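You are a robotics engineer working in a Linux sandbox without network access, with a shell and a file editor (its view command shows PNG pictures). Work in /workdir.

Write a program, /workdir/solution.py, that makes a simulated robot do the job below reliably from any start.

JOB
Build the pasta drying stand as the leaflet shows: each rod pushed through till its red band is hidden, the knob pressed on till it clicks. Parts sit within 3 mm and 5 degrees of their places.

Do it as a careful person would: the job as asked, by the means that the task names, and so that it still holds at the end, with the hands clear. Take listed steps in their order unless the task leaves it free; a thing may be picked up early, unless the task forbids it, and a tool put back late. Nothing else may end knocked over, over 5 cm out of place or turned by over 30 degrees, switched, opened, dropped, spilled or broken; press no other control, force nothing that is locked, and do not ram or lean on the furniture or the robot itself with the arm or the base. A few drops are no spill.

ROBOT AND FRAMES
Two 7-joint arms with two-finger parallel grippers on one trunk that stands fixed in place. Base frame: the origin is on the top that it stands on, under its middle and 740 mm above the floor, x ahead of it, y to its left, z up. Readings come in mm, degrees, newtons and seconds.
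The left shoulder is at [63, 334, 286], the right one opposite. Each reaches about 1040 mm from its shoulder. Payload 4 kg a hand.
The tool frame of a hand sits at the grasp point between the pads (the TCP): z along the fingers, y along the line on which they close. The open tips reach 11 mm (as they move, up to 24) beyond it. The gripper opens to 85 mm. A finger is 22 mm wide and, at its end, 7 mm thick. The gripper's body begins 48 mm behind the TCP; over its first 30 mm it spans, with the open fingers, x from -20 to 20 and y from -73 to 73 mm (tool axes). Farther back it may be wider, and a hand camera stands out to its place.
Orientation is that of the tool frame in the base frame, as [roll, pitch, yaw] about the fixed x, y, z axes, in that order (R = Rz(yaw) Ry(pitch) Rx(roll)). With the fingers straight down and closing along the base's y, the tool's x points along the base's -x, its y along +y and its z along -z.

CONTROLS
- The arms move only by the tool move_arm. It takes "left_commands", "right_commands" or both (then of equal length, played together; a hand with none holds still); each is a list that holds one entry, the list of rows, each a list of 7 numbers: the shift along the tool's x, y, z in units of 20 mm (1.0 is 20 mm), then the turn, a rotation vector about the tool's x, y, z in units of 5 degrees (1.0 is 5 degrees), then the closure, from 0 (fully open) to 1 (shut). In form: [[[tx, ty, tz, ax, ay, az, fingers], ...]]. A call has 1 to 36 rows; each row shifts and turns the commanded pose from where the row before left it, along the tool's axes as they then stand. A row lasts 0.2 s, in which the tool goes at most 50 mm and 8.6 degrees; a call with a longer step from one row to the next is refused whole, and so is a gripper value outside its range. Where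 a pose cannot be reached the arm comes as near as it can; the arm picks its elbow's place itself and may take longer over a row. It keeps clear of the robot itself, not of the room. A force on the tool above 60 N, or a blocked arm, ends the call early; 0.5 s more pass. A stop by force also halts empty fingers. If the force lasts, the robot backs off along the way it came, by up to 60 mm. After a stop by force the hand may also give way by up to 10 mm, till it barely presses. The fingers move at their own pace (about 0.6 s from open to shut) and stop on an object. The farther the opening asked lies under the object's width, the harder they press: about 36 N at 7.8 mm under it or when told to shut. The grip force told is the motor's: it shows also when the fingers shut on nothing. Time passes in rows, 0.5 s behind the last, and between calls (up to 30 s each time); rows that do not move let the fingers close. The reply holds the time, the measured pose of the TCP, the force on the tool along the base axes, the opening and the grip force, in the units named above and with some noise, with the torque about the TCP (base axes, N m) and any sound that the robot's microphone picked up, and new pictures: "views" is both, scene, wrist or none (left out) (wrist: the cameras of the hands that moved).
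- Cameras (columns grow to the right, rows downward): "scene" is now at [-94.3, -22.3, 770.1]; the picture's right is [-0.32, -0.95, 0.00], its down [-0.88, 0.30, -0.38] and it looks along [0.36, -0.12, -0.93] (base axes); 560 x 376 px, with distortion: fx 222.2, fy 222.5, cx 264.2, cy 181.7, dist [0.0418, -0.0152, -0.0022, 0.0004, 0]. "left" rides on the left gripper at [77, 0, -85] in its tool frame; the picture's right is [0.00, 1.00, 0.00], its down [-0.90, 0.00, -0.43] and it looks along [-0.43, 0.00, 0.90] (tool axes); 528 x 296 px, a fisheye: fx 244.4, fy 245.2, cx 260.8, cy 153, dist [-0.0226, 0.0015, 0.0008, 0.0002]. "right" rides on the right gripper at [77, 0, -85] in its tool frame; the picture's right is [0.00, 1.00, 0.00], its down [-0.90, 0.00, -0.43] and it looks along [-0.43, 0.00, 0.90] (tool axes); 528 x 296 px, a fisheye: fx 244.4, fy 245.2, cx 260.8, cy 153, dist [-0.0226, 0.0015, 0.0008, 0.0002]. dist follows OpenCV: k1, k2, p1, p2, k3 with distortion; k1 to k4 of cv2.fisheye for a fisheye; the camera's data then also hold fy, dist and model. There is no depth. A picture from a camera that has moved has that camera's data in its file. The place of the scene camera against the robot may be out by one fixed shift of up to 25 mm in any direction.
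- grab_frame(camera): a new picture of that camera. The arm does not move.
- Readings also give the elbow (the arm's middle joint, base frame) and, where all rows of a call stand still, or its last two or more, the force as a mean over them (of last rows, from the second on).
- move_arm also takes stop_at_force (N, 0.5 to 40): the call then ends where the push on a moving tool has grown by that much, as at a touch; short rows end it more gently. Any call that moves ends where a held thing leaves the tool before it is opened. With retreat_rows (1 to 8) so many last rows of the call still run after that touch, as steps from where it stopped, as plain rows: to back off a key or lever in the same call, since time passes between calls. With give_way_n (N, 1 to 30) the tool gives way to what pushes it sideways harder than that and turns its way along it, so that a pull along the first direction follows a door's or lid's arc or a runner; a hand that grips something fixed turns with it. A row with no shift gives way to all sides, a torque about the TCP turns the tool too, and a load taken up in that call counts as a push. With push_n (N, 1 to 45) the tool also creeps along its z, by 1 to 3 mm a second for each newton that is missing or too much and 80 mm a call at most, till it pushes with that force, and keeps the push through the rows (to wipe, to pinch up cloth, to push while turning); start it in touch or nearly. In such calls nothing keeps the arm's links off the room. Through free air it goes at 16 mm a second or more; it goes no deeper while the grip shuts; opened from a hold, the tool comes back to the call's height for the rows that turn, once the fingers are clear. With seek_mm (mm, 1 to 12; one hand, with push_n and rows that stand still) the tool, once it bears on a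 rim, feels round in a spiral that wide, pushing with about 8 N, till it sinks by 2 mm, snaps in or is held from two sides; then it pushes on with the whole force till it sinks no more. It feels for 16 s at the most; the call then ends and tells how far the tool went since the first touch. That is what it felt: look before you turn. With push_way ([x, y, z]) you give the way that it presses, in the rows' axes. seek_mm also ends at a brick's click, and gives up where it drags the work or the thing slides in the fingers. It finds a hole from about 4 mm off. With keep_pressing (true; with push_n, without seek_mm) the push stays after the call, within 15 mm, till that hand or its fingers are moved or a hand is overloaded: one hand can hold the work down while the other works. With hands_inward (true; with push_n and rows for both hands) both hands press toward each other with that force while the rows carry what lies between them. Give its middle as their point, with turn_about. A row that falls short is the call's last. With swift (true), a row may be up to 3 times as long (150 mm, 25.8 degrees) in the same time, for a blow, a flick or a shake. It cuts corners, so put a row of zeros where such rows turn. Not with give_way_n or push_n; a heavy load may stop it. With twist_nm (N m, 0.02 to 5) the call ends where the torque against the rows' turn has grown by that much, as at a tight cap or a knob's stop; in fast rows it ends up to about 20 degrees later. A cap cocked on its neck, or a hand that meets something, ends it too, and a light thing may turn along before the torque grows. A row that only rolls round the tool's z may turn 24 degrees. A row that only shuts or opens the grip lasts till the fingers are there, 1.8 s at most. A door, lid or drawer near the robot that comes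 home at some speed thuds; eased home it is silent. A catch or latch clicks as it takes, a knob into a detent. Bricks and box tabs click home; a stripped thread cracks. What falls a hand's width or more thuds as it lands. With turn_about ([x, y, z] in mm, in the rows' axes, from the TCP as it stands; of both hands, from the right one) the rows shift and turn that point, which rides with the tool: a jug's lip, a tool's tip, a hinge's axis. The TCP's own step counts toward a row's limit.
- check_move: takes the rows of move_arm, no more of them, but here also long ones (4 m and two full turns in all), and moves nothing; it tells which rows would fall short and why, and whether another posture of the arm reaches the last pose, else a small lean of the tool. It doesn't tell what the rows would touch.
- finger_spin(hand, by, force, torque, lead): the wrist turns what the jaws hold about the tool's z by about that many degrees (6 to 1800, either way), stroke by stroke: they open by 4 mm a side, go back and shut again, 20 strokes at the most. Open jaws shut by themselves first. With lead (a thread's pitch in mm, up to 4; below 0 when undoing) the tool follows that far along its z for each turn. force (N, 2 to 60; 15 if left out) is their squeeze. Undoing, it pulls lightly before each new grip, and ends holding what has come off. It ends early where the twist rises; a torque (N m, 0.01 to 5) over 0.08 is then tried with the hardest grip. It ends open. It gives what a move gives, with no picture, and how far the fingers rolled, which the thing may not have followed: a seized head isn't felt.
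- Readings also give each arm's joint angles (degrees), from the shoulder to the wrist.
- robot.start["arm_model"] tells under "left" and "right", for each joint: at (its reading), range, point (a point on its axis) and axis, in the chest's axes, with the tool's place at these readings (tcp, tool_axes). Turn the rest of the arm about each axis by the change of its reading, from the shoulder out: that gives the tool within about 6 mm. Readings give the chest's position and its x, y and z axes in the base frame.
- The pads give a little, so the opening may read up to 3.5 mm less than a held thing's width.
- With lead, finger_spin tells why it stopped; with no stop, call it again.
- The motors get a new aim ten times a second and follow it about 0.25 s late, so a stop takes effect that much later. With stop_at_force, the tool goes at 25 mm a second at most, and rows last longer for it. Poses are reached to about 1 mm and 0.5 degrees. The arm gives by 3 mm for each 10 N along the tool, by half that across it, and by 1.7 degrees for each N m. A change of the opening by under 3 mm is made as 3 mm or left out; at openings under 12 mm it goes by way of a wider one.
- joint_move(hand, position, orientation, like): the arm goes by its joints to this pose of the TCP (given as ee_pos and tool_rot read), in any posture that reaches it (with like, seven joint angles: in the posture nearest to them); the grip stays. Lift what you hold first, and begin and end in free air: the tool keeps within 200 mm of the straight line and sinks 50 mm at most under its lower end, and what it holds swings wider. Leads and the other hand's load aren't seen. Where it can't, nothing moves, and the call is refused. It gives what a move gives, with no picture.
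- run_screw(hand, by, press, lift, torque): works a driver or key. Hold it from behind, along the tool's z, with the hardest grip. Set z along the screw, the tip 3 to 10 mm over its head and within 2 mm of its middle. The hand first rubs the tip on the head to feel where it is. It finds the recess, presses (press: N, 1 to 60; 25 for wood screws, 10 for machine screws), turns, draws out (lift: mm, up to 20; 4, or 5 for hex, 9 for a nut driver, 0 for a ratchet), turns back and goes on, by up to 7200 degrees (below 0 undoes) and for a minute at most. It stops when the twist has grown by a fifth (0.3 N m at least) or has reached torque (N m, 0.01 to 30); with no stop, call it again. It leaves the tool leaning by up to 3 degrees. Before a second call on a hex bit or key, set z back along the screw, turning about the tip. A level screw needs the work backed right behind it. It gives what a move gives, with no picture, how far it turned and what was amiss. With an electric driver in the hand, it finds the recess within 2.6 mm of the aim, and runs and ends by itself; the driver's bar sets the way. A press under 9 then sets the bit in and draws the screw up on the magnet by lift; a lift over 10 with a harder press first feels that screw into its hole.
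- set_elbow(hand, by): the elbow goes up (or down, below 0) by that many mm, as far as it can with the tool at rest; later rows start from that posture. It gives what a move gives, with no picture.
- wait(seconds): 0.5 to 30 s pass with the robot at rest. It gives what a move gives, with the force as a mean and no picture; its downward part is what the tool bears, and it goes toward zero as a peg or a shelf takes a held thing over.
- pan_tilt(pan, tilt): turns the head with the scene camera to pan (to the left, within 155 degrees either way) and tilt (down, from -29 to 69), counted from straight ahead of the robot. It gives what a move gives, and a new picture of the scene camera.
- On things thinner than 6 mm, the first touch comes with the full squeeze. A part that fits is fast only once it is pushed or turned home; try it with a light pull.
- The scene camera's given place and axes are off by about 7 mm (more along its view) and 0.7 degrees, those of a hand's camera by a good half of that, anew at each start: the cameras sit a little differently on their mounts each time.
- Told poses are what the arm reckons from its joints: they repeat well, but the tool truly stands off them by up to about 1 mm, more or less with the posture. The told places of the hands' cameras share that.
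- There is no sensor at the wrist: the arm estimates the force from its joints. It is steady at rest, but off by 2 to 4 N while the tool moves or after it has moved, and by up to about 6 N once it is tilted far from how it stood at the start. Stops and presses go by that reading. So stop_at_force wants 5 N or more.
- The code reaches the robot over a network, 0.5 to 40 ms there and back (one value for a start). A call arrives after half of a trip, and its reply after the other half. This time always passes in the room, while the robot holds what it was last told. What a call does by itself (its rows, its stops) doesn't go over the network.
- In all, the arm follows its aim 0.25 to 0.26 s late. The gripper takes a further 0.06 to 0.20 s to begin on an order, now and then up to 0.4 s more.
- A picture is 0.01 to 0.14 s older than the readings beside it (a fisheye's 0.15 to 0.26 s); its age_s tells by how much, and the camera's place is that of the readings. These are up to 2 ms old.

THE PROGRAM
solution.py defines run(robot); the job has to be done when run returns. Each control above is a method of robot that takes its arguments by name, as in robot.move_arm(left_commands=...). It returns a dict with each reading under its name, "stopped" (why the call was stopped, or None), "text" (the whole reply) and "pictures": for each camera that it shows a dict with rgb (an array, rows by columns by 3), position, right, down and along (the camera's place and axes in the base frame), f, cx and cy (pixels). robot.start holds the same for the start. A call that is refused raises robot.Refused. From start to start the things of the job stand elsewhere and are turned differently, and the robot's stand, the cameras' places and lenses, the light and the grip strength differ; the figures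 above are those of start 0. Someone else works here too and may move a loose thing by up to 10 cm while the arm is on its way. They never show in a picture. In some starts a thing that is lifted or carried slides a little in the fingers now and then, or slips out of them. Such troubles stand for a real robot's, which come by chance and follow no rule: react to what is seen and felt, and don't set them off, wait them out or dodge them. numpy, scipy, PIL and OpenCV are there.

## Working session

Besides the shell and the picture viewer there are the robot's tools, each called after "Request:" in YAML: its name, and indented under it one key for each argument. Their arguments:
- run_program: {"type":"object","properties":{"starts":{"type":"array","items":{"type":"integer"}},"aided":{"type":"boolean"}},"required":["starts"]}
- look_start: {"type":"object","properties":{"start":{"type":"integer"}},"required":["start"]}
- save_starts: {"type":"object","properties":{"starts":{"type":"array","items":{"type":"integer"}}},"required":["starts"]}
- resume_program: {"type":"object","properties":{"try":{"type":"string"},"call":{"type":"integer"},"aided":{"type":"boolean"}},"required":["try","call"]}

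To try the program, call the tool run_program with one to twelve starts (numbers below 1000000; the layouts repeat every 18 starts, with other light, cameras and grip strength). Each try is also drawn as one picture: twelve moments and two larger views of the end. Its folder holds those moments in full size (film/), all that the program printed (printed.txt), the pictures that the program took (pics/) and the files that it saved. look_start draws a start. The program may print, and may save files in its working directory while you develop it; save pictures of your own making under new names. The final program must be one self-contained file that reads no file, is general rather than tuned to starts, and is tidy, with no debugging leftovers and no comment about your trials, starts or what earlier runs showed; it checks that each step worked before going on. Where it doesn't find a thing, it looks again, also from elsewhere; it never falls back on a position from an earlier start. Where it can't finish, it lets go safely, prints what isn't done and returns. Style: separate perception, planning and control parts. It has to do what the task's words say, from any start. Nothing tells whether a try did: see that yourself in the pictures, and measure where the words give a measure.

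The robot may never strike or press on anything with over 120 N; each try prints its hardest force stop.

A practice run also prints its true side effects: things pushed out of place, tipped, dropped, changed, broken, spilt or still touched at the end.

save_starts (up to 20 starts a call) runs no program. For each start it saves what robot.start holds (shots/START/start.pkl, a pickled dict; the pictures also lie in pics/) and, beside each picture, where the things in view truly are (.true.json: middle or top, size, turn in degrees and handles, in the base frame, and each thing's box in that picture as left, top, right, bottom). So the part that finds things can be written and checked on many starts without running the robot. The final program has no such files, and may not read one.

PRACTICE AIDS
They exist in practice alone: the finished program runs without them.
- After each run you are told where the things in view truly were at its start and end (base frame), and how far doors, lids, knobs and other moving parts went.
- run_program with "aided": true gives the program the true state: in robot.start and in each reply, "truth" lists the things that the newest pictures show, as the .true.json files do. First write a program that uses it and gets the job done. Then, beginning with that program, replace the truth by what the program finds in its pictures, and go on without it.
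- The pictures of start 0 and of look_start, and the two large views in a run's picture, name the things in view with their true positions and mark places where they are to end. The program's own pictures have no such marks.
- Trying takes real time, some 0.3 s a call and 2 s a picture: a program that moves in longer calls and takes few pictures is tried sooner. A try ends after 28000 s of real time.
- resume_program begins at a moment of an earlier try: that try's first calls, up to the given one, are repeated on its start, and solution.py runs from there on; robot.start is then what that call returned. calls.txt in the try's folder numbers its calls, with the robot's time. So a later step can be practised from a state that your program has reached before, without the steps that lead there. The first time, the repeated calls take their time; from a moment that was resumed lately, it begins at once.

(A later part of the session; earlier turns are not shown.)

```bash
cd /workdir; ls runs | tail -15; ls runs/064_start409 runs/064_start409/pics | head -60; cat runs/064_start409/printed.txt | head -30; cat src/c3_find.py
```

```text
063_start370
063_start371
063_start374
064_start398
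064_start400
064_start401
064_start402
064_start403
064_start404
064_start406
064_start407
064_start409
064_start410
064_start411
064_start413
runs/064_start409:
calls.txt
film
film.png
pics
printed.txt
solution.py

runs/064_start409/pics:
000_left.json
000_left.png
000_right.json
000_right.png
000_scene.json
000_scene.png
002_left.json
002_left.png
005_left.json
005_left.png
008_left.json
008_left.png
016_right.json
016_right.png
019_right.json
019_right.png
022_right.json
022_right.png
025_right.json
025_right.png
028_right.json
028_right.png
033_right.json
033_right.png
036_right.json
036_right.png
039_left.json
039_left.png
042_left.json
042_left.png
045_right.json
045_right.png
051_right.json
051_right.png
054_left.json
054_left.png
056_left.json
056_left.png
059_left.json
059_left.png
061_left.json
061_left.png
063_left.json
063_left.png
068_right.json
068_right.png
070_right.json
070_right.png
073_right.json
073_right.png
076_right.json
At step 1: the upper foot bar cannot be found.
At step 1: the upper foot bar cannot be found.
At step 1: the upper foot bar cannot be found.
At step 1: the upper foot bar cannot be found.
At step 1: the upper foot bar cannot be found.
At step 1: the upper foot bar cannot be found.
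At step 1: the upper foot bar cannot be found.
At step 1: the upper foot bar cannot be found.
At step 1: the upper foot bar cannot be found.
At step 1: the upper foot bar cannot be found.
At step 1: the upper foot bar cannot be found.
At step 1: the upper foot bar cannot be found.
Not done: lower foot bar: 1 of 1 not fitted; upper foot bar: 1 of 1 not fitted; post: 1 of 1 not fitted; rod: 9 of 9 not fitted; knob: 1 of 1 not fitted; the rods were not all seen to be centred; the knob has not clicked.


# =============================================================================
# Perception: finding things on the table
# =============================================================================

BASES = [(62, y, 0, 62, y, 0, 52) for y in (-333, 333)] + [(-10, 0, 0, 20, 0, 0, 60)]


class Raster:
    """A grid of cells over the table and its surroundings."""

    CELL = 3.0
    ORIGIN = np.array([-240.0, -990.0])
    SHAPE = (300, 610)
    places = ORIGIN + CELL * np.moveaxis(np.indices(SHAPE), 0, -1)

    @classmethod
    def at(cls, image, points):
        cells = np.moveaxis((np.asarray(points)[..., :2] - cls.ORIGIN) / cls.CELL, -1, 0)
        values = ndimage.map_coordinates(image, cells.reshape(2, -1), order=1, mode="nearest")
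        return values.reshape(cells.shape[1:])

    @classmethod
    def distance(cls, mask):
        """How far each cell is from the mask."""
        if not mask.any():
            return np.full(cls.SHAPE, 1e3, np.float32)
        return cls.CELL * cv2.distanceTransform(np.uint8(~mask), cv2.DIST_L2, 5)

    @classmethod
    def grown(cls, mask, by):
        return cls.distance(mask) <= by if by > 0 else cls.distance(~mask) > -by

    @classmethod
    def under(cls, capsules, margin=0.0):
        """The cells under these capsules."""
        mask = np.zeros(cls.SHAPE, np.uint8)
        for capsule in np.reshape(capsules, (-1, 7)):
            ends = [np.round((capsule[i:i + 2] - cls.ORIGIN) / cls.CELL)[::-1].astype(int)
                    for i in (0, 3)]
            cv2.line(mask, *ends, 1, max(1, round(2 * (capsule[6] + margin) / cls.CELL)))
        return mask > 0


def from_above(view, height):
    """Pixels of the raster's cells at this height, and how well the view shows each."""
    points = np.insert(Raster.places, 2, height, axis=-1)
    pixels, rays = view.project(points), view.eye - points
    steepness = rays[..., 2] / np.linalg.norm(rays, axis=-1)
    return pixels, view.sample(view.clear, pixels) * (steepness > 0.42) * steepness ** 8


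def mosaic(views, material, height):
    """A material's map at this height, from the steepest views; and which cells were seen."""
    total, weight = np.zeros((2, *Raster.SHAPE))
    for view in views:
        pixels, quality = from_above(view, height)
        total += quality * view.sample(getattr(view, material), pixels)
        weight += quality
    return np.float32(total / (weight + 1e-9)), weight > 0


class Ground:
    """The table: where it is, what is bare, and where something bulky stands."""

    def __init__(self, views=()):
        self.to_upright = Raster.distance(Raster.places[..., 0] < 80)
        self.to_fixture = np.zeros(Raster.SHAPE, np.float32)
        self.inset = np.zeros(Raster.SHAPE, np.float32)     # from the table's edge; below 0 beyond it
        if views:
            self.find_table(views)

    def find_table(self, views):
        self.bare = np.zeros(Raster.SHAPE, bool)
        for view in views:
            pixels, quality = from_above(view, 4.0)
            self.bare |= (quality > 0) & (view.sample(view.table, pixels) > 0.6)
        wide = Raster.grown(Raster.grown(self.bare, -8), 8)
        labels, _ = ndimage.label(Raster.grown(wide, 30))
        wide &= labels == np.bincount(labels[wide]).argmax()
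        hull = cv2.convexHull(np.argwhere(wide)[:, ::-1].astype(np.int32))
        self.top = cv2.fillConvexPoly(np.zeros(Raster.SHAPE, np.uint8), hull, 1) > 0
        self.inset = Raster.distance(~self.top) - Raster.distance(self.top)
        self.bulky = Raster.grown(Raster.grown(~self.bare, -75), 75)
        self.area = self.top & ~self.bulky
        self.find_uprights()

    def find_uprights(self):
        """Takes all that is bulky for tall; but the hand may stand out a little over the table's sides."""
        ahead = Raster.places[..., 0]
        overhang = Raster.grown(self.top, 55) & ~self.top & (ahead > 80)
        upright = self.bulky & (ahead < ahead[self.top].max() - 60) & ~overhang & ~Raster.under(BASES, 45)
        self.to_upright = Raster.distance(Raster.grown(Raster.grown(upright, -30), 30))

    def find_fixtures(self, views, parts):
        """Marks the brown rack and cradle, which the parts hide in places."""
        brown = (mosaic(views, "brown", 15.0)[0] > 0.5) & Raster.grown(self.area, -9)
        brown &= ~Raster.under(BASES, 15)
        for part in parts:
            brown &= ~Raster.under(part.capsules_at(part.pose), 1 if isinstance(part, (Rod, Post)) else 9)
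        brown = ndimage.binary_opening(brown, np.ones((2, 2)))
        labels, count = ndimage.label(Raster.grown(brown, 24))
        fixtures = np.zeros(Raster.SHAPE, np.uint8)
        for label in range(1, count + 1):
            cells = np.argwhere(brown & (labels == label))
            if len(cells) >= 10:
                cv2.fillConvexPoly(fixtures, cv2.convexHull(np.int32(cells[:, ::-1])), 1)
        self.to_fixture = Raster.distance(fixtures > 0)
        cradle = [part.capsules_at(part.pose)[0] for part in parts if isinstance(part, Post)]
        self.to_border = Raster.distance((fixtures > 0) | ~self.area | Raster.under(BASES)
                                         | Raster.under(cradle, 8))

    def gaps(self, centres, radii):
        """How far spheres are from the fixtures and from anything upright."""
        return np.minimum(*(np.hypot(Raster.at(beside, centres), np.maximum(centres[..., 2] - top, 0))
                            for beside, top in ((self.to_fixture, 26), (self.to_upright, 285)))) - radii


def template_peaks(image, ground, length, width, count):
    """Centres and azimuths of the places that look most like a strip of this size."""
    half = int((length / 2 + 15) / Raster.CELL)
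    offsets = Raster.CELL * (np.moveaxis(np.indices((2 * half + 1,) * 2), 0, -1) - half)
    azimuths = np.arange(0, 180, 3)
    scores = []
    for azimuth in azimuths:
        along, across = (np.abs(offsets @ heading(azimuth + turn)[:2]) for turn in (0, 90))
        body = (along < length / 2 - 3) & (across < width / 2 - 2)
        flank = (along < length / 2) & (np.abs(across - width / 2 - 7) < 4)
        tip = (np.abs(along - length / 2 - 9) < 5) & (across < width / 2)
        kernel = body / body.sum() - 0.5 * flank / flank.sum() - 0.2 * tip / tip.sum()
        scores.append(cv2.filter2D(image, -1, np.float32(kernel), borderType=cv2.BORDER_CONSTANT))
    best, turns = np.max(scores, axis=0) * ground.area, azimuths[np.argmax(scores, axis=0)]
    for _ in range(count):
        for cell in peaks_of(best, 0.4, 0, 1):
            centre, run = np.r_[Raster.places[cell], 0], heading(turns[cell]) * length / 2
            best[Raster.under([[*centre - run, *centre + run, 28]])] = 0
            yield Raster.places[cell], turns[cell]


def peaks_of(scores, least, spacing, count):
    scores = scores.copy()
    for _ in range(count):
        cell = np.unravel_index(scores.argmax(), scores.shape)
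        if scores[cell] < least:
            return
        yield cell
        scores[np.linalg.norm(Raster.places - Raster.places[cell], axis=-1) < spacing] = 0


def looks(views, material, points):
    """A material's mean over sets of points (the last axis but one) in the views that show them."""
    total = weight = 0
    for view in views:
        pixels = view.project(points)
        seen = view.sample(view.clear, pixels) * (200 / np.linalg.norm(points - view.eye, axis=-1)) ** 4
        image = view.rgb[..., 1].copy() if material == "light" else getattr(view, material)
        total, weight = total + (seen * view.sample(image, pixels)).sum(-1), weight + seen.sum(-1)
    return total / (weight + 1e-6)


def best_views(views, point, count=3):
    """The nearest views that show this point."""
    showing = [view for view in views if view.sample(view.clear, view.project(point[None]))[0] > 0.5
               and view.eye[2] - point[2] > 0.4 * np.linalg.norm(view.eye - point)]
    return sorted(showing, key=lambda view: np.linalg.norm(view.eye - point))[:count]


def best_guess(guesses, slack, views, kinds, least, reach=7.0, among=()):
    """The guess whose outline fits best, after its fit, or None."""
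    rated = []
    for part in guesses:
        near = best_views(views, part.centre)
        if near:
            fit = Fit({part: slack}, near, reach, among=among)
            part.rating = sum(weight * fit.share(part, kind) for kind, weight in kinds.items())
            rated.append(part)
    best = max(rated, key=lambda part: part.rating, default=None)
    return best if best and best.rating > least else None


def find_bars(views, ground):
    wood = mosaic(views, "wood", 24.0)[0] * ground.area
    found = []
    for centre, azimuth in template_peaks(wood, ground, Bar.LENGTH, Bar.WIDTH, 4):
        guesses = [kind(frame([*centre, 0], Z, heading(azimuth))) for kind in (LowerBar, UpperBar)]
        found.append(best_guess(guesses, FLAT, views, {RIM: 0.5, HOLLOW: 0.5}, 0.45))
    found = sorted(filter(None, found), key=lambda bar: bar.rating)
    return list({type(bar): bar for bar in found}.values())


def find_feet(views, ground, stand):
    """The crossed foot bars of a stand, turned as nearly as can be like its last pose; or None."""
    last, wood = stand[0].pose, mosaic(views, "wood", 24.0)[0] * ground.area
    known = azimuth_of(last[:3, 0])
    others = (frame([*centre, 0], Z, heading(known + wrap(azimuth - known, 90)))
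              for centre, azimuth in template_peaks(wood, ground, Bar.LENGTH, Bar.WIDTH, 6))
    for place in itertools.chain([last], others):
        riders = [type(part)(place @ inverse(last) @ part.pose) for part in stand[2:]]
        if feet := best_guess([Feet(place)], FLAT, views, {RIM: 1.0}, 0.45, 10.0, riders):
            return feet
    return None


def rolled_to_holes(post, views):
    """Turns a post about its axis until its holes lie on the dark spots in the views."""
    rolls = np.arange(0, 180, 3)
    darkness = np.zeros(len(rolls))
    mouths = np.array([(hole[:3, 3], way * hole[:3, 2]) for hole in Post.holes for way in (-1, 1)])
    for view in views:
        place = view.tools[post.carrier] @ post.pose if post.carrier else post.pose
        axes = np.array([mouths[:, 1] @ (place[:3, :3] @ rotation(roll * Z)).T for roll in rolls])
        points = apply(place, mouths[:, 0]) + (Post.RADIUS - 1) * axes
        pixels = view.project(points)
        weights = ramp((unit(view.eye - points) * axes).sum(-1), 0.5, 0.9)
        weights *= view.sample(view.clear, pixels)
        light = view.sample(view.rgb, pixels)[..., 1]
        if weights.sum() > 0:
            darkness += (weights * (np.average(light, weights=weights) - light)).sum(1)
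    post.pose = post.pose @ pose(axes=rotation(rolls[darkness.argmax()] * Z))
    return post


def find_post(views, ground):
    wood = mosaic(views, "wood", 27.0)[0] * ground.area
    guesses = []
    for centre, azimuth in template_peaks(wood, ground, 330, 2 * Post.RADIUS, 3):
        for axis in (heading(azimuth), -heading(azimuth)):
            post = Post(frame([*centre, 27] - axis * 138, axis, Z))
            near = best_views(views, post.centre)
            if near:
                Fit({post: LYING}, near, 12.0)
                guesses.append(rolled_to_holes(post, near))
    weights = {RIM: 0.3, HOLLOW: 0.35, TIP: 0.35}
    post = best_guess(guesses, [5, 5, 4, 5, 5, 5], views, weights, 0.3, 6.0)
    if post:        # the holes run round it like a thread, so only its ends tell which is which
        guesses = [Post(post.pose @ hole @ inverse(Post.holes[2])) for hole in Post.holes[:5]]
        post = best_guess(guesses, [5, 5, 4, 5, 5, 5], views, weights, 0.4, 6.0)
    return [post] if post else []


def find_rods(views, ground):
    """Each rod is found by its red band, from which its wood runs out both ways."""
    azimuths = np.arange(0, 180, 1.5)
    reaches = np.r_[-140:-24:8, 28:144:8]
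    lines = np.array([reaches[:, None] * heading(azimuth) for azimuth in azimuths])
    aside = np.array([12 * heading(azimuth + 90) for azimuth in azimuths])[:, None]
    rods, spots = [], []
    for view in views:
        pixels, quality = from_above(view, 12.0)
        redness = ndimage.gaussian_filter(view.sample(view.red, pixels), 1.5)
        for cell in peaks_of(redness * (quality > 0.06) * Raster.grown(ground.area, -6), 0.4, 21, 14):
            spots.append((-quality[cell], len(spots), view, np.r_[Raster.places[cell], 12.0]))
    for _, _, view, spot in sorted(spots):
        sight = unit(spot - view.eye)
        if any(np.linalg.norm(np.cross(apply(rod.pose, np.outer((-20, -10, 0, 10, 20), Z)) - spot,
                                       sight), axis=1).min() < 12 for rod in rods):
            continue
        stripe = (looks([view], "wood", spot + lines) - 0.25 * looks([view], "wood", spot + lines + aside)
                  - 0.25 * looks([view], "wood", spot + lines - aside))
        if stripe.max() < 0.4:
            continue
        axis = heading(azimuths[stripe.argmax()])
        along = np.arange(-40, 41, 2.0)
        paint = view.sample(view.red, view.project(spot + along[:, None] * axis)) + 1e-6
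        spot = spot + np.average(along, weights=paint) * axis
        guesses = [Rod(frame(spot + sight * (height - 12) / sight[2], axis, Z)) for height in (6, 18)]
        rod = best_guess(guesses, LYING, views, {RIM: 0.8, BAND: 0.2}, 0.33, 5.0)
        rods += [rod] if rod and 2 < rod.centre[2] < 40 else []
    distinct = []
    for rod in sorted(rods, key=lambda rod: -rod.rating):
        if all(np.linalg.norm((rod.centre - other.centre)[:2]) > 11 for other in distinct):
            distinct.append(rod)
    return distinct


def find_knob(views, ground):
    brown = mosaic(views, "brown", Knob.RADIUS)[0]
    table = mosaic(views, "table", Knob.RADIUS)[0]
    radii = Raster.CELL * np.hypot(*(np.indices((23, 23)) - 11))
    core, halo = np.float32(radii < 15), np.float32(np.abs(radii - 27) < 4)
    scores = (cv2.filter2D(brown, -1, core / core.sum() - 0.7 * halo / halo.sum())
              + 0.2 * cv2.filter2D(table, -1, halo / halo.sum() - core / core.sum()))
    guesses = []
    for cell in peaks_of(scores * Raster.grown(ground.area, -6), 0.35, 30, 4):
        centre = np.r_[Raster.places[cell], Knob.RADIUS]
        guesses += [Knob(frame(centre + 3 * axis, axis, Z)) for axis in ring(8)]
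    knob = best_guess(guesses, [5, 5, 0.5, 6, 6, 25], views, {BROWN: 1.0}, 0.3, 5.0)
    if knob:        # one that has rolled may rest on its ball with the neck in the air
        tops = [knob.pose[:3, 2], -Z, *(ring(8) - 0.6 * Z), *(ring(6) - 1.6 * Z)]
        guesses = [Knob(frame(knob.centre, top, Z + 0.1 * X)) for top in tops]
        knob = best_guess(guesses, [4, 4, 0.5, 15, 15, 15], views, {BROWN: 1.0}, 0.5, 5.0)
    return [knob] if knob else []


FINDERS = {LowerBar: find_bars, UpperBar: find_bars, Post: find_post, Rod: find_rods, Knob: find_knob}


def resting_slack(part):
    return FLAT if isinstance(part, Bar) else ROLLING if isinstance(part, Knob) else LYING


def held_slack(part):
    """How far a carried part may have moved, in the tool's axes."""
    return {Post: [4, 1, 3, 6, 4, 1], Rod: [3, 1.2, 3, 1, 3, 0.5],
            Knob: [2, 0.7, 2, 8, 8, 8]}.get(type(part), GRIPPED)


def marks_of(part):
    """The kinds of edge that fix a part lengthwise."""
    return {Rod: [TIP, BAND], Knob: [BROWN]}.get(type(part), [HOLLOW])


def recognised(fit, part):
    """Whether enough of a part's outline was found, with its marks if they are in view."""
    hidden_marks = fit.support[part][marks_of(part), 0].sum() < 5
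    return fit.share(part) > 0.4 and (hidden_marks or fit.share(part, *marks_of(part)) > 0.28)


def find_parts(views, ground, kinds=FINDERS):
    finders = dict.fromkeys(FINDERS[kind] for kind in kinds)
    return [part for finder in finders for part in finder(views, ground) if type(part) in kinds]


def calibrate(views):
    """Finds the cameras' mounts from overlapping views of the parts."""
    for reach in (14.0, 7.0, 4.0):
        kinds = [kind for kind in FINDERS if reach < 10 or kind is not Rod]
        parts = find_parts(views, Ground(views), kinds)
        for view in views:
            view.camera.certainty = Camera.UNKNOWN
        if parts:
            Fit({part: resting_slack(part) for part in parts}, views, reach, calibrate=6)
```

```bash
cd /workdir; cat src/h_job.py
```

```text
# =============================================================================
# Control: moving and looking
# =============================================================================

KIT = {LowerBar: 1, UpperBar: 1, Post: 1, Rod: 9, Knob: 1}
CREEP = 1.8             # a rod that is so far off centre is shifted back


class Observer:
    """Moves the hands through free air and keeps track of the parts."""

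    def __init__(self, robot):
        self.rig = Rig(robot)
        self.hands = self.left, self.right = self.rig.hands
        self.world = World(self.hands)

    def route(self, hand, tools):
        """The hand's space, and its route to the first tool pose or None."""
        space = self.world.space(hand)
        posture = space.posture_for(tools, hand.joints)
        return space, None if posture is None else space.path(hand.joints, posture)

    def try_to_go(self, hand, *tools, rest=0):
        """Takes a hand through free air to the first pose, ready to slide through the others."""
        other = self.rig.other(hand)
        goal = self.world.space(hand, alone=True).posture_for(tools, hand.joints)
        if goal is None:
            return False
        stops = [goal, *(hand.chain.follow(goal, tool) for tool in tools[1:])]
        needed = np.vstack([arm_spheres(hand.chain, q, OPEN) for q in stops if q is not None])
        if not other.busy and sphere_gap(other.spheres(), needed) < 25:
            self.park(other, needed)
        space, route = self.route(hand, tools)
        if not other.busy and (route is None or len(route) > 3):
            self.park(other, np.vstack([needed, hand.spheres()]))
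            space, route = self.route(hand, tools)
        if route:
            hand.travel(space, route, tools, rest)
        return bool(route)

    def go(self, hand, *tools, rest=0):
        if not self.try_to_go(hand, *tools, rest=rest):
            raise Trouble(f"the {hand.side} arm has no free path to {tools[0][:3, 3].round()}")

    def get_ready(self, hand, *tools):
        """After a change of aim: goes to the first pose unless the arm can slide through the others."""
        if not self.world.space(hand).can_follow(hand.joints, tools[1:]):
            debug("not ready", hand.side)
            self.go(hand, *tools, rest=2)

    def park(self, hand, needed):
        """Takes an empty hand aside, clear of these spheres, which the other arm needs."""
        space = self.world.space(hand)
        options = [(tool, q) for tool in parking_poses(hand)
                   if (q := space.posture_for([tool], hand.joints)) is not None and space.gap(q)[0] > 30]
        options.sort(key=lambda option: -min(sphere_gap(arm_spheres(hand.chain, option[1], OPEN), needed), 45))
        for tool, q in options[:3]:
            if np.linalg.norm(hand.pose[:3, 3] - tool[:3, 3]) < 40:
                return
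            if route := space.path(hand.joints, q):
                hand.travel(space, route, [tool])
                return

    def look(self, hand, tools, keenness=2.0):
        """A picture from the handiest of these tool poses, or None if none can be reached."""
        for tool in rank_viewpoints(self.world, hand, tools, keenness):
            if self.try_to_go(hand, tool, rest=2):
                return hand.picture()
        return None

    def look_from_two_sides(self, hand, point, elevations, distances):
        """Pictures of a point, about a right angle apart, by the hand that helps this one."""
        views, azimuths = [], azimuth_of(hand.pose[:3, 2]) + np.arange(-120, 121, 15)
        for _ in range(2):
            view = self.look(self.rig.other(hand), viewpoints(point, azimuths, elevations, distances), 1.0)
            if view is None:
                break
            views.append(view)
            debug(" view", view.eye - point)
            azimuths = azimuths[np.abs(np.abs(wrap(azimuths - azimuth_of(view.eye - point))) - 90) < 40]
        if not views:
            raise Trouble(f"the other hand cannot get a look at the {hand.part.name}")
        return views

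    def overview(self):
        """Pictures of the whole table."""
        views = []
        for hand, places in zip(self.hands, SURVEY):
            hand.set_opening(OPEN, 0)
            views += [self.look(hand, viewpoints_like(*place), 150.0) for place in places]
        return [view for view in views if view]

    def closer_views(self):
        """Yields pairs of nearer pictures, strip by strip of the table."""
        for y in (-150, -420, 120, -690, 390):
            hand = self.left if y > 0 else self.right
            views = [self.look(hand, viewpoints_like((x + 90, y + aside, 330), (x, y, 0), azimuth), 60.0)
                     for x, aside, azimuth in ((110, 60, 180), (370, -60, 0))]
            yield [view for view in views if view]

    def missing(self):
        return [kind for kind, count in KIT.items() if len(self.world.all_of(kind)) < count]

    def note_loose_parts(self, views):
        world = self.world
        wanted = {kind: count - sum(type(part) is kind for part in world.built) for kind, count in KIT.items()}
        found = find_parts(views, world.ground, [kind for kind in KIT if wanted[kind]])
        found.sort(key=lambda part: -part.rating)
        world.loose = [part for kind in KIT for part in [p for p in found if type(p) is kind][:wanted[kind]]]
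        debug("found", [(p.name[:5], *p.centre.round().astype(int).tolist(), round(float(p.rating), 2)) for p in world.loose])

    def find_loose_parts(self, views):
        """Notes the parts in these views, and adds more views while some are missing."""
        self.note_loose_parts(views)
        closer = self.closer_views()
        while self.missing() and (more := next(closer, None)) is not None:
            views += more
            self.note_loose_parts(views)

    def survey(self):
        """The first look: at the table, the cameras' mounts and the parts."""
        world, views = self.world, self.overview()
        calibrate(views)
        ground = Ground(views)
        ground.find_fixtures(views, [])
        world.ground = ground
        self.find_loose_parts(views)
        ground.find_fixtures(views, world.loose)

    def search(self):
        """Looks for all parts anew."""
        world = self.world
        if len(world.built) == 1:
            world.loose.append(world.built.pop())
        views = self.overview()
        if world.built:
            self.locate_stand(views)
        self.find_loose_parts(views)

    def locate_stand(self, views):
        """Finds the crossed foot bars, near their last place or anywhere; the rest of the stand follows."""
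        world = self.world
        lower = world.the(LowerBar)
        feet = find_feet(views, world.ground, world.built)
        if feet is None:
            views += next(self.closer_views())
            feet = find_feet(views, world.ground, world.built)
        if feet is None:
            raise Trouble("the stand cannot be found")
        debug("feet", d6(inverse(lower.pose) @ feet.pose), feet.rating)
        world.move_stand(lower, feet.pose)
        if np.linalg.norm(feet.pose[:3, 3] - world.site) > 25:
            world.site = feet.pose[:3, 3] * [1, 1, 0]


# =============================================================================
# Control: taking and setting down
# =============================================================================

class Handler(Observer):
    """Takes loose parts and sets them down."""

    def check_place(self, part, view):
        """Measures a loose part anew, where it is thought to lie."""
        seen = copy.copy(part)
        fit = Fit({seen: resting_slack(part) * [1, 1, 0.25, 0.3, 0.3, 1]}, [view], 9.0)
        debug("check", part.name, seen.centre - part.centre, sup(fit, seen))
        if not recognised(fit, seen):
            raise Trouble(f"the {part.name} is not where it was")
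        part.pose = seen.pose

    def take(self, hand, grip):
        """Picks a part up."""
        part = grip.part
        debug("take", part.name, hand.side, part.centre.round(), grip.cost, grip.opening, self.rig.reading["time"])
        self.world.tried.append(grip.tool)
        hand.set_opening(OPEN, 0)
        self.go(hand, *picking(grip.tool), rest=2)
        tool, centre = grip.tool, part.centre
        self.check_place(part, hand.picture())
        tool = hand.origin = grip.tool_after(tool, part.centre - centre)
        opening = fingers_fit(self.world, hand, grip, tool, [part], least=-0.5)
        if opening is None:
            raise Trouble(f"there is no room for the fingers at the {part.name}")
        self.get_ready(hand, *picking(tool))
        hand.set_opening(opening, 0)
        if hand.slide(backed(tool, 14 + part.width), speed=80, rest=1) or not hand.feel_to(tool, 7):
            hand.slide(backed(tool, HOVER))
            raise Trouble(f"the fingers met something at the {part.name}")
        hand.squeeze(part)
        if not hand.holds(part):
            debug("  opening", hand.opening)
            hand.set_opening(opening)
            hand.slide(backed(tool, HOVER))
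            raise Trouble(f"the fingers missed the {part.name}")
        part.pose, part.carrier, hand.part = inverse(tool) @ part.pose, hand.side, part
        if hand.slide(shifted(tool, 12 * Z), speed=40) or hand.slide(*picking(tool)[2:], speed=100, rest=2):
            raise Trouble(f"the {part.name} did not come along")
        self.check_hold(hand)

    def check_hold(self, hand):
        """Measures how a part lies in the hand that carries it.  Returns the picture."""
        part, view = hand.part, hand.picture()
        if not hand.holds(part):
            raise Trouble(f"the {part.name} has slipped out of the fingers")
        if isinstance(part, Knob):      # its ball hides the neck from this camera
            return view
        rated = []
        for slid in {0.0, lengthwise_shift(part, [view])}:
            for reach in (6.0, 14.0):
                seen = copy.copy(part)
                seen.pose = part.pose @ pose(slid * part.axis)
                fit = Fit({seen: np.multiply(held_slack(part), reach / 6)}, [view], reach)
                rating = fit.share(seen) + fit.share(seen, *marks_of(seen)) - 0.02 * reach - 0.1 * bool(slid)
                debug(" hold", d6(seen.pose @ inverse(part.pose)), sup(fit, seen), hand.opening, rating)
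                self.views = [view]
                rated.append((rating, slid, seen))
                if rating > 0.8:
                    break
        rating, slid, seen = max(rated, key=lambda item: item[0])
        if rating < 0.25 or abs(slid) > 15:
            raise Trouble(f"the {part.name} does not lie in the fingers as it should")
        part.pose = seen.pose
        return view

    def let_go(self, hand, opening, retreat=60.0):
        part, tool = hand.part, hand.pose
        hand.set_opening(opening, 3)
        if part:
            part.pose, part.carrier = tool @ part.pose, None
        hand.part, hand.steadying = None, False
        hand.slide(backed(hand.aim, retreat), speed=100, rest=2)

    def lower_onto_table(self, hand, tool, opening):
        if hand.feel_to(shifted(tool, 6 * Z), 7):
            hand.slide(shifted(tool, -1 * Z), speed=12, stop_at_force=7)
        if hand.pose[2, 3] - tool[2, 3] > 7:
            hand.slide(shifted(tool, LIFT * Z), speed=80)
            raise Trouble(f"something lies where the {hand.part.name} is to go")
        self.let_go(hand, opening, HOVER)

    def set_down(self, hand, grip, place):
        """Lays the carried part on the table and measures where it lies."""
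        part = hand.part
        self.go(hand, *placing(grip.tool_for(place)), rest=2)
        self.check_hold(hand)
        tool = grip.tool_for(place) if isinstance(part, Knob) else place @ inverse(part.pose)
        self.get_ready(hand, *placing(tool))
        opening = fingers_fit(self.world, hand, grip, tool, [part]) or min(grip.openings)
        self.lower_onto_table(hand, tool, opening)
        part.pose = place
        self.check_place(part, hand.picture())

    def move(self, part):
        """Moves a part to where it is handy.  Returns whether there was a way."""
        plan = plan_aside(self.world, part)
        if plan:
            debug("aside", part.name, apply(plan[2], part.middle))
            self.take(*plan[:2])
            self.set_down(*plan)
        return bool(plan)

    def put_aside(self, part):
        """Moves a part; where it is hemmed in, one of its neighbours goes first."""
        if not (self.move(part) or any(map(self.move, neighbours(self.world, part))) and self.move(part)):
            raise Trouble(f"there is no way to move the {part.name}")

    def put_back(self, hand):
        """Returns the carried part to where it was taken, or else to any free place."""
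        part, lying = hand.part, copy.copy(hand.part)
        lying.pose = hand.origin @ part.pose
        spare = (place @ inverse(part.pose) for place in itertools.islice(spare_places(self.world, lying), 20))
        if not isinstance(part, Rod):
            hand.slide(shifted(hand.aim, 40 * Z), speed=60)
        for tool in itertools.chain([hand.origin], spare):
            if self.try_to_go(hand, *placing(tool)):
                hand.slide(shifted(tool, 40 * Z), speed=60)
                self.lower_and_let_go(hand, tool)
                return
        raise Trouble(f"there is no way to put the {part.name} down")

    def lower_and_let_go(self, hand, tool):
        """Lowers the carried part to this tool pose, or till it bears on something."""
        hand.feel_to(tool, 7, speed=20)
        self.let_go(hand, hand.part.width + 12, HOVER)

    def note_losses(self):
        for hand in self.hands:
            hand.play([], 3 if hand.part else 0)
            if hand.part and not hand.holds(hand.part):
                debug("LOST", hand.part.name, hand.pose[:3, 3])
                self.world.loose.remove(hand.part)
                hand.part = None

    def free_hands(self):
        """Lets go of everything, carefully."""
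        for _ in range(3):
            self.note_losses()
            try:
                for hand in self.hands:
                    if hand.part:
                        self.put_back(hand)
            except Trouble as trouble:
                print(f"While putting a part back: {trouble}.")
        for hand in self.hands:
            if hand.part:
                spheres = spheres_along(hand.part.capsules_at(hand.pose @ hand.part.pose))
                self.lower_and_let_go(hand, shifted(hand.aim, -(spheres[:, 2] - spheres[:, 3]).min() * Z))
        if self.left.steadying:
            self.release_post()

    def release_post(self):
        self.let_go(self.left, HOLD_OPENING, 55)
        self.world.settle_stand()

    def pick_for_stand(self, kind):
        """Takes a part of this kind, after moving it if it lies badly.  Returns the plan."""
        world = self.world
        parts = world.loose_ones(kind)
        plan = plan_assembly(world, parts)
< truncated lines 323-489 >
...            for share in shares], rest=2)
        world.move_stand(post, hand.pose @ hold)
        if stopped:
            raise Trouble("the stand does not turn")
        self.measure_post([hand.picture()], [2, 2, 1, 0.5, 0.5, 4], 4.0)

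    def steady_post(self, hole):
        """Turns the stand, in stages, till this hole faces the right hand, and holds it there."""
        for _ in range(5):
            self.turn_stand(hole, np.clip(turn_needed(self.world, hole), -32, 32))
            if abs(turn_needed(self.world, hole)) < 7:
                return
            self.release_post()
        raise Trouble("the stand does not turn")

    def rod_pose(self, hole, distance, rise=0.0):
        """The tool pose that has the carried rod so far out of its place in the hole."""
        seat = self.world.the(Post).pose @ hole
        outward = entry_side(seat, entry_azimuth(self.world, hole))
        return threaded(seat[:3, 3] + distance * outward + rise * Z, outward, self.right.part.pose)

    def rod_way(self, hole):
        """The tool's poses: before the hole and above it, level with it, through it, and away."""
        return [self.rod_pose(hole, *place) for place in ((215, 42), (200, 0), (-8, 0), (0, 80))]

    def bring_rod(self, hole):
        """Carries the rod low, where a slip does the least harm, and raises it only before its hole."""
        hand, way = self.right, self.rod_way(hole)
        ascent = np.linspace(LIFT + 15 - (self.world.the(Post).pose @ hole)[2, 3], 27, 12)
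        for distance in (270, 305, 360):
            shaft = [self.rod_pose(hole, distance, rise) for rise in ascent]
            if (self.world.space(hand).hand_gap(shaft).min() > 18
                    and self.try_to_go(hand, shaft[0], shaft[-1], *way[1:])):
                debug(" shaft", distance, shaft[0][:3, 3])
                if stopped := hand.slide(shaft[-1]):
                    raise Trouble(f"the rod could not be raised ({stopped})")
                return
        self.go(hand, *way)

    def measure_rod(self, views, reach):
        """Measures the carried rod together with the post."""
        world, rod = self.world, self.right.part
        post = world.the(Post)
        seen, before = copy.copy(post), rod.pose
        fit = Fit({seen: [1.5, 1.5, 1, 0.4, 0.4, 1], rod: held_slack(rod)}, views, reach,
                  among=[seen, rod, *world.built[3:]])
        debug(" rod", d6(rod.pose @ inverse(before)), sup(fit, rod), "|", sup(fit, seen))
        world.move_stand(post, seen.pose)
        return fit.share(rod) > 0.45

    def thread_rod(self, hole):
        """Brings the carried rod's tip through the hole."""
        hand, rod = self.right, self.right.part
        fingers = self.left.pose[2, 3] - (self.world.the(Post).pose @ hole)[2, 3]
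        for _ in range(3):
            # Any higher, the left hand's fingers would hide the rod from their camera.
            hand.slide(self.rod_pose(hole, 215, fingers - 22), speed=100, rest=2)
            views = [self.check_hold(hand), self.left.picture()]
            try_pivots(rod, views[1:], np.arange(-24, 24.1, 0.75))
            seen = self.measure_rod(views, 5.0)
            if seen:
                self.get_ready(hand, *self.rod_way(hole))
            for distance in (200, 177):
                if seen:
                    hand.slide(self.rod_pose(hole, distance), speed=60, rest=2)
                    views.append(self.left.picture())
                    seen = self.measure_rod(views, 3.0)
            self.views = views
            if not seen:
                continue
            hand.slide(self.rod_pose(hole, 174), speed=20)
            if not (hand.slide(self.rod_pose(hole, 158), speed=8, stop_at_force=6)
                    or hand.slide(self.rod_pose(hole, 90), speed=25, stop_at_force=9, rest=2)):
                self.world.the(Post).filled += 1
                if self.measure_rod([hand.picture(), self.left.picture()], 4.0):
                    return
                self.world.the(Post).filled -= 1
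            hand.slide(self.rod_pose(hole, 200), speed=25)
        raise Trouble("the rod does not go into its hole")

    def hide_band(self, seat, outward, home):
        """Pushes the rod till its band peeps out of the far side, and draws it back by as much.

        home is the tool pose that is thought to centre the rod; returns the true one.
        """
        hand = self.right
        for _ in range(3):
            for overshoot in (6, 13, 20):
                hand.feel_to(shifted(home, -overshoot * outward), 12, rest=2)
                red = band_showing(self.left.picture(), seat, -outward)
                debug(" peep", red, (hand.pose[:3, 3] - home[:3, 3]) @ outward, hand.force)
                if red is None or red > 3:
                    break
            if red and red > 3:
                home = shifted(home, ((hand.pose[:3, 3] - home[:3, 3]) @ outward + red - Rod.SLIVER) * outward)
            hand.settle_at(home, outward)
            red = band_showing(self.left.picture(), seat, -outward)
            debug(" sliver", red)
            if red is None or 0.35 < red < 2.1:
                break
        return home

    def centre_rod(self, hole):
        """Pushes the rod on till its band is hidden, and lets go of it."""
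        world, hand, rod = self.world, self.right, self.right.part
        seat = world.the(Post).pose @ hole
        outward, home = entry_side(seat, entry_azimuth(world, hole)), self.rod_pose(hole, 0)
        world.add(rod)
        for attempt in range(3):
            if attempt:
                hand.slide(backed(home, 25), speed=80)
                hand.feel_to(home, 6)
                hand.squeeze(rod)
            home = self.hide_band(seat[:3, 3], outward, home)
            self.let_go(hand, 30, 80)
            red = band_showing(self.left.picture(), seat[:3, 3], -outward)
            debug(" band", red)
            if red is None or red < 2.7:
                return

    def add_rod(self):
        world = self.world
        hole, rods = Post.holes[len(world.built) - 3], world.loose_ones(Rod)
        self.clear_site()
        self.steady_post(hole)
        if world.tried or plan_assembly(world, rods) is None:
            self.release_post()     # the left arm may be in the way
        self.pick_for_stand(Rod)
        self.bring_rod(hole)
        if not self.left.steadying:
            self.steady_post(hole)
        self.thread_rod(hole)
        self.centre_rod(hole)
        self.release_post()

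    def measure_rods(self, views):
        """Measures the rods of the stand.  Returns how far each is off centre, or NaN if it is unseen."""
        world = self.world
        rods, among, fan = world.all_of(Rod), world.built[2:], Fan(world.the(Post).pose)
        Fit({fan: FLAT}, views, 14.0)
        debug(" fan", d6(inverse(world.the(Post).pose) @ fan.pose))
        world.move_stand(world.the(Post), fan.pose)
        fit = Fit(dict.fromkeys(rods, SEATED), views, 6.0, among=among)
        for rod in rods:
            if shift := lengthwise_shift(rod, views, among):
                rod.pose = rod.pose @ pose(shift * Z)
                fit = Fit(dict.fromkeys(rods, SEATED), views, 4.0, among=among)
        self.views = views
        debug("rods", rod_offsets(rods), [sup(fit, rod) for rod in rods])
        return np.where([fit.support[rod][TIP, 1] > 2 for rod in rods], rod_offsets(rods), np.nan)

    def shift_rod(self, rod, distance):
        """Takes a rod of the stand by an end and slides it along its z."""
        plan = plan_carry(self.world, self.hands, rod_end_grips(rod))
        if plan is None:
            raise Trouble("no hand can get at a rod that is off centre")
        hand, grip, _ = plan
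        tool, axis = grip.tool, rod.pose[:3, 2]
        debug("shift", hand.side, rod.centre, distance, grip.cost, grip.opening, tool[:3, 2])
        self.world.tried.append(tool)
        hand.set_opening(grip.opening, 0)
        self.go(hand, *picking(tool))
        if not hand.slide(backed(tool, 28), speed=80, rest=1) and hand.feel_to(tool, 6, rest=2):
            hand.squeeze_gently(rod)
            if hand.holds(rod):
                hand.settle_at(shifted(hand.pose, distance * axis), axis)
            hand.set_opening(grip.opening)
        hand.slide(backed(hand.aim, HOVER), speed=80)

    def true_rods(self):
        """Checks from above that each rod is still centred, and shifts those that have crept."""
        world, views = self.world, []
        for elevation in (80, 68, 80, 68, 80):
            world.settle_stand()
            for hand in self.hands:
                hand.set_opening(OPEN, 0)
                views += filter(None, [self.look(hand, views_of_fan(world, hand, elevation), 1.0)])
            offsets = self.measure_rods(views) if views else np.full(len(Post.holes), np.nan)
            if (np.abs(offsets) < CREEP).all():
                self.centred = True
                return
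            for rod, offset in zip(world.all_of(Rod), offsets):
                if abs(offset) >= CREEP:
                    self.shift_rod(rod, -offset)
                    views = []
        raise Trouble("the rods cannot all be seen to be centred")

    def press(self, hand, tool):
        """Presses down from this tool pose, a little more each time.  Returns whether it clicked."""
        clicks, idle = self.rig.clicks, hand.force[2]
        for depth in range(2, 26, 2):
            stopped = hand.slide(shifted(tool, -depth * Z), speed=8, stop_at_force=30, rest=2)
            debug("  press", depth, hand.force[2] - idle, hand.pose[2, 3] - tool[2, 3])
            if self.rig.clicks > clicks or stopped or hand.force[2] - idle > 38:
                break
            if tool[2, 3] - hand.pose[2, 3] > 9:
                break
        hand.slide(shifted(hand.aim, (hand.pose[2, 3] - hand.aim[2, 3]) * Z), speed=25, rest=1)
        return self.rig.clicks > clicks

    def fit_knob(self):
        world = self.world
        post, knob = world.the(Post), world.the(Knob)
        hand, _, place = self.pick_for_stand(Knob)

        def seat():
            return frame(apply(post.pose, KNOB_ON_POST[:3, 3]), Z, (hand.pose @ knob.pose)[:3, 0])

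        space = world.space(hand, without=[knob, post], alone=True)
        ways = (placing(place @ pose(axes=rotation(turn * Z)) @ inverse(knob.pose))
                for turn in sorted(range(-180, 180, 15), key=abs))
        if not any(space.hand_gap(way).min() > 0 and self.try_to_go(hand, *way, rest=2) for way in ways):
            raise Trouble("the knob cannot be brought to the post as it is held")
        for _ in range(3):
            hand.slide(shifted(seat() @ inverse(knob.pose), 34 * Z), speed=40, rest=2)
            views = [self.check_hold(hand),
                     *self.look_from_two_sides(hand, place[:3, 3] - 5 * Z, (15, 28), (170, 200))]
            try_pivots(knob, views[1:], np.arange(-36, 37, 3))
            tool = self.line_up(hand, views, {post: [3, 3, 1, 0.2, 0.2, 0.5]}, seat, Post.PIN + 5)
            hand.slide(shifted(tool, 6 * Z), speed=8, stop_at_force=8, rest=2)
            debug(" on pin", hand.pose[2, 3] - tool[2, 3], hand.force)
            if hand.pose[2, 3] - tool[2, 3] < 9.5:
                self.clicked = self.press(hand, hand.aim)
                self.let_go(hand, 60, 70)
                world.add(knob)
                world.settle_stand()
                self.centred = False
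                return
        hand.slide(shifted(hand.aim, 40 * Z), speed=40)
        raise Trouble("the knob does not go onto its pin")

    def click_knob(self):
        """Presses on the knob's top with shut fingers; in a grip it may slide before it clicks."""
        top = self.world.the(Knob).centre + (Knob.RADIUS + finger_reach(0)) * Z
        for hand, turn in itertools.product(self.hands, (0, 90, -90, 180)):
            tool = frame(top, -Z, heading(azimuth_of(top - hand.chain.shoulder) + turn))
            if self.try_to_go(hand, shifted(tool, 45 * Z), tool):
                hand.set_opening(0, 4)
                hand.slide(shifted(tool, 12 * Z), speed=60)
                hand.slide(shifted(tool, -2 * Z), speed=8, stop_at_force=6)
                self.clicked = self.press(hand, hand.aim)
                hand.slide(shifted(tool, 45 * Z), speed=60)
                break
        if not self.clicked:
            raise Trouble("the knob does not click")

    def next_step(self, attempts):
        """The step that is due, or None.  The knob doesn't wait for rods that will not be centred."""
        count = len(self.world.built)
        steps = [self.lay_lower_bar, self.lay_upper_bar, self.raise_post, *[self.add_rod] * len(Post.holes)]
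        if count < len(steps):
            return steps[count]
        if count > len(steps) and not self.clicked:
            return self.click_knob
        if not self.centred and attempts[count, self.true_rods] < 2:
            return self.true_rods
        return self.fit_knob if count == len(steps) else None

    def build(self):
        """Does the steps in their order.  After a trouble it lets go, looks again and goes on."""
        world, attempts, informed = self.world, collections.Counter(), False
        while True:
            try:
                if not informed:
                    attempts[len(world.built), self.search] += 1
                    self.survey() if world.site is None else self.search()
                    informed = True
                count, step = len(world.built), self.next_step(attempts)
                if step is None:
                    return
                attempts[count, step] += 1
                step()
                debug_step(self)
                world.tried = world.tried if len(world.built) == count else []
            except (Trouble, ValueError) as trouble:
                print(f"At step {len(world.built) + 1}: {trouble}.")
                debug_trouble(self)
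                informed = False
                self.free_hands()
                if attempts[len(world.built), self.search] >= 12:
                    return

    def finish(self):
        """Takes the hands away and tells what isn't done."""
        world, faults = self.world, []
        self.free_hands()
        for hand in self.hands:
            with contextlib.suppress(Trouble):
                self.park(hand, spheres_along(world.capsules()))
        for kind, count in KIT.items():
            lacking = count - sum(type(part) is kind for part in world.built)
            if lacking:
                faults.append(f"{kind.name}: {lacking} of {count} not fitted")
        if not self.centred:
            faults.append("the rods were not all seen to be centred")
        if not self.clicked:
            faults.append("the knob has not clicked")
        print("Not done: " + "; ".join(faults) + "." if faults else "The stand is built.")


def run(robot):
    builder = Builder(robot)
    try:
        builder.build()
    finally:
        builder.finish()
```

```bash
cd /workdir; cat ed.py; cat mk.py; cat tmp/pl.py; cat mont.py; ls tmp | head -80; head -50 runs/064_start409/calls.txt | cut -c1-160
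```

```text
def sub(f,a,b,n=1):
    s=open(f).read(); assert s.count(a)>=1,(f,a); open(f,'w').write(s.replace(a,b) if n==0 else s.replace(a,b,n))
def cut(f,a,b,new):
    s=open(f).read(); i=s.index(a); j=s.index(b,i) if b else len(s); open(f,'w').write(s[:i]+new+s[j:])
A='src/a_head.py'; B='src/b_parts.py'; V='src/c1_view.py'; F='src/c2_fit.py'; D='src/c3_find.py'
K='src/d_kin.py'; S='src/e_space.py'; H='src/g_hand.py'; P='src/f_plan.py'; J='src/h_job.py'
"""python3 mk.py final|dev : writes solution.py"""
import sys,glob,re,ast
src=''.join(open(f).read() for f in sorted(glob.glob('/workdir/src/*.py')))
out=[l for l in src.split('\n') if not re.match(r'\s*(debug(_\w+)?\(|self\.views = )',l) and not l.endswith('# dev')]
text=re.sub(r'\n{4,}','\n\n\n','\n'.join(out))
text=re.sub(r'([^\n])\n\n(# =====)',r'\1\n\n\n\2',text).replace('"""\n\n\nimport','"""\nimport')
ast.parse(text); assert 'debug' not in text
open('/workdir/tmp/final.py','w').write(text)
if sys.argv[1]=='final': open('/workdir/solution.py','w').write(text)
elif sys.argv[1]=='dev':
    import time
    # frozen copy, so that the sources may be edited while a batch runs
    d=open('/workdir/dev.py').read().replace("''.join(open(f).read() for f in sorted(glob.glob('/workdir/src/*.py')))",repr(src)).replace("open('/workdir/tmp/all.py','w').write(_src)","")
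    open('/workdir/solution.py','w').write(d); open('/workdir/tmp/all.py','w').write(src)
print(len(text.split('\n')),'lines; long:',[i+1 for i,l in enumerate(text.split('\n')) if len(l)>112])
import glob,os,sys,json
run=sys.argv[1]; a,b=map(float,sys.argv[2:4])
calls=[l.split() for l in open(f'runs/{run}/calls.txt')]
g=[c for c in calls if c[-1]=='grab_frame']
pics=sorted((os.path.basename(f)[:-4] for f in glob.glob(f'runs/{run}/pics/*.png') if not os.path.basename(f).startswith('000')),key=lambda n:int(n.split('_')[0]))
for c,p in zip(g,pics):
    if a<float(c[1])<b: print(f'{p}@{c[0]}/{float(c[1]):.0f}s',[round(x) for x in json.load(open(f'runs/{run}/pics/{p}.json'))['position']],end='; ')
import sys,cv2,numpy as np
out,cols,scale=sys.argv[1],int(sys.argv[2]),float(sys.argv[3])
ims=[]
for f in sys.argv[4:]:
    im=cv2.imread(f); im=cv2.resize(im,None,fx=scale,fy=scale,interpolation=cv2.INTER_CUBIC)
    cv2.putText(im,f.split('/')[-1][:-4],(3,14),0,0.5,(0,255,255),1); ims.append(im)
h=max(i.shape[0] for i in ims); w=max(i.shape[1] for i in ims)
ims=[np.pad(i,((0,h-i.shape[0]),(0,w-i.shape[1]),(0,0))) for i in ims]
while len(ims)%cols: ims.append(np.zeros_like(ims[0]))
cv2.imwrite(out,np.vstack([np.hstack(ims[i:i+cols]) for i in range(0,len(ims),cols)]))
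a.txt
all.py
b.txt
bd.py
c.png
d1.py
d14.py
d2.py
d3.py
ds.pkl
ds.py
e1.py
f17.txt
f3.txt
fa.txt
fakeA.txt
fakeB.txt
fb.txt
final.py
final_v11.py
final_v4.py
final_v5.py
final_v6.py
final_v7.py
final_v8.py
final_v9.py
fs.py
hs.py
inj.py
inj2.py
l9.txt
lean.py
m.png
m1.pkl
nopath_10_1.pkl
nopath_10_2.pkl
nopath_11_3.pkl
nopath_2_1.pkl
nopath_4_2.pkl
nopath_7_3.pkl
o.png
o0.png
o1.txt
o18.png
o2.txt
o_172_right.png
o_185_right.png
o_196_right.png
odd.txt
p1.py
p2.py
p251.pkl
p251b.pkl
p3.py
p4.py
path10_3.pkl
path16_12.pkl
path16_3.pkl
path17.pkl
path17_12.pkl
path5_12.pkl
path9_10.pkl
path9_2.pkl
peeps.pkl
pl.py
r_144.png
r_145.png
r_146.png
r_147.png
r_148.png
r_149.png
r_150.png
r_151.png
r_152.png
r_153.png
r_154.png
r_155.png
r_156.png
r_157.png
r_158.png
1 3.5 s move_arm
2 3.6 s grab_frame
3 7.8 s move_arm
4 7.8 s grab_frame
5 12.9 s move_arm
6 12.9 s grab_frame
7 19.0 s joint_move
8 23.7 s joint_move
9 28.5 s joint_move
10 32.1 s joint_move
11 33.0 s move_arm
12 33.1 s grab_frame
13 37.8 s move_arm
14 37.8 s grab_frame
15 43.2 s move_arm
16 43.2 s grab_frame
17 79.2 s move_arm
18 79.2 s grab_frame
19 85.3 s move_arm
20 85.3 s grab_frame
21 99.6 s move_arm
22 101.8 s joint_move
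23 102.7 s move_arm
24 102.8 s grab_frame
25 108.8 s move_arm
26 108.8 s grab_frame
27 121.9 s move_arm
28 121.9 s grab_frame
29 128.7 s move_arm
30 128.7 s grab_frame
31 142.0 s move_arm
32 142.1 s grab_frame
33 147.4 s joint_move
34 152.2 s joint_move
35 153.1 s joint_move
36 156.9 s move_arm
37 156.9 s grab_frame
38 173.0 s move_arm
39 173.1 s grab_frame
40 179.2 s move_arm
41 179.2 s grab_frame
42 196.7 s move_arm
43 196.7 s grab_frame
44 200.2 s move_arm
45 200.2 s grab_frame
46 204.2 s move_arm
47 204.2 s grab_frame
48 209.3 s joint_move
49 212.8 s joint_move
50 216.1 s move_arm
```

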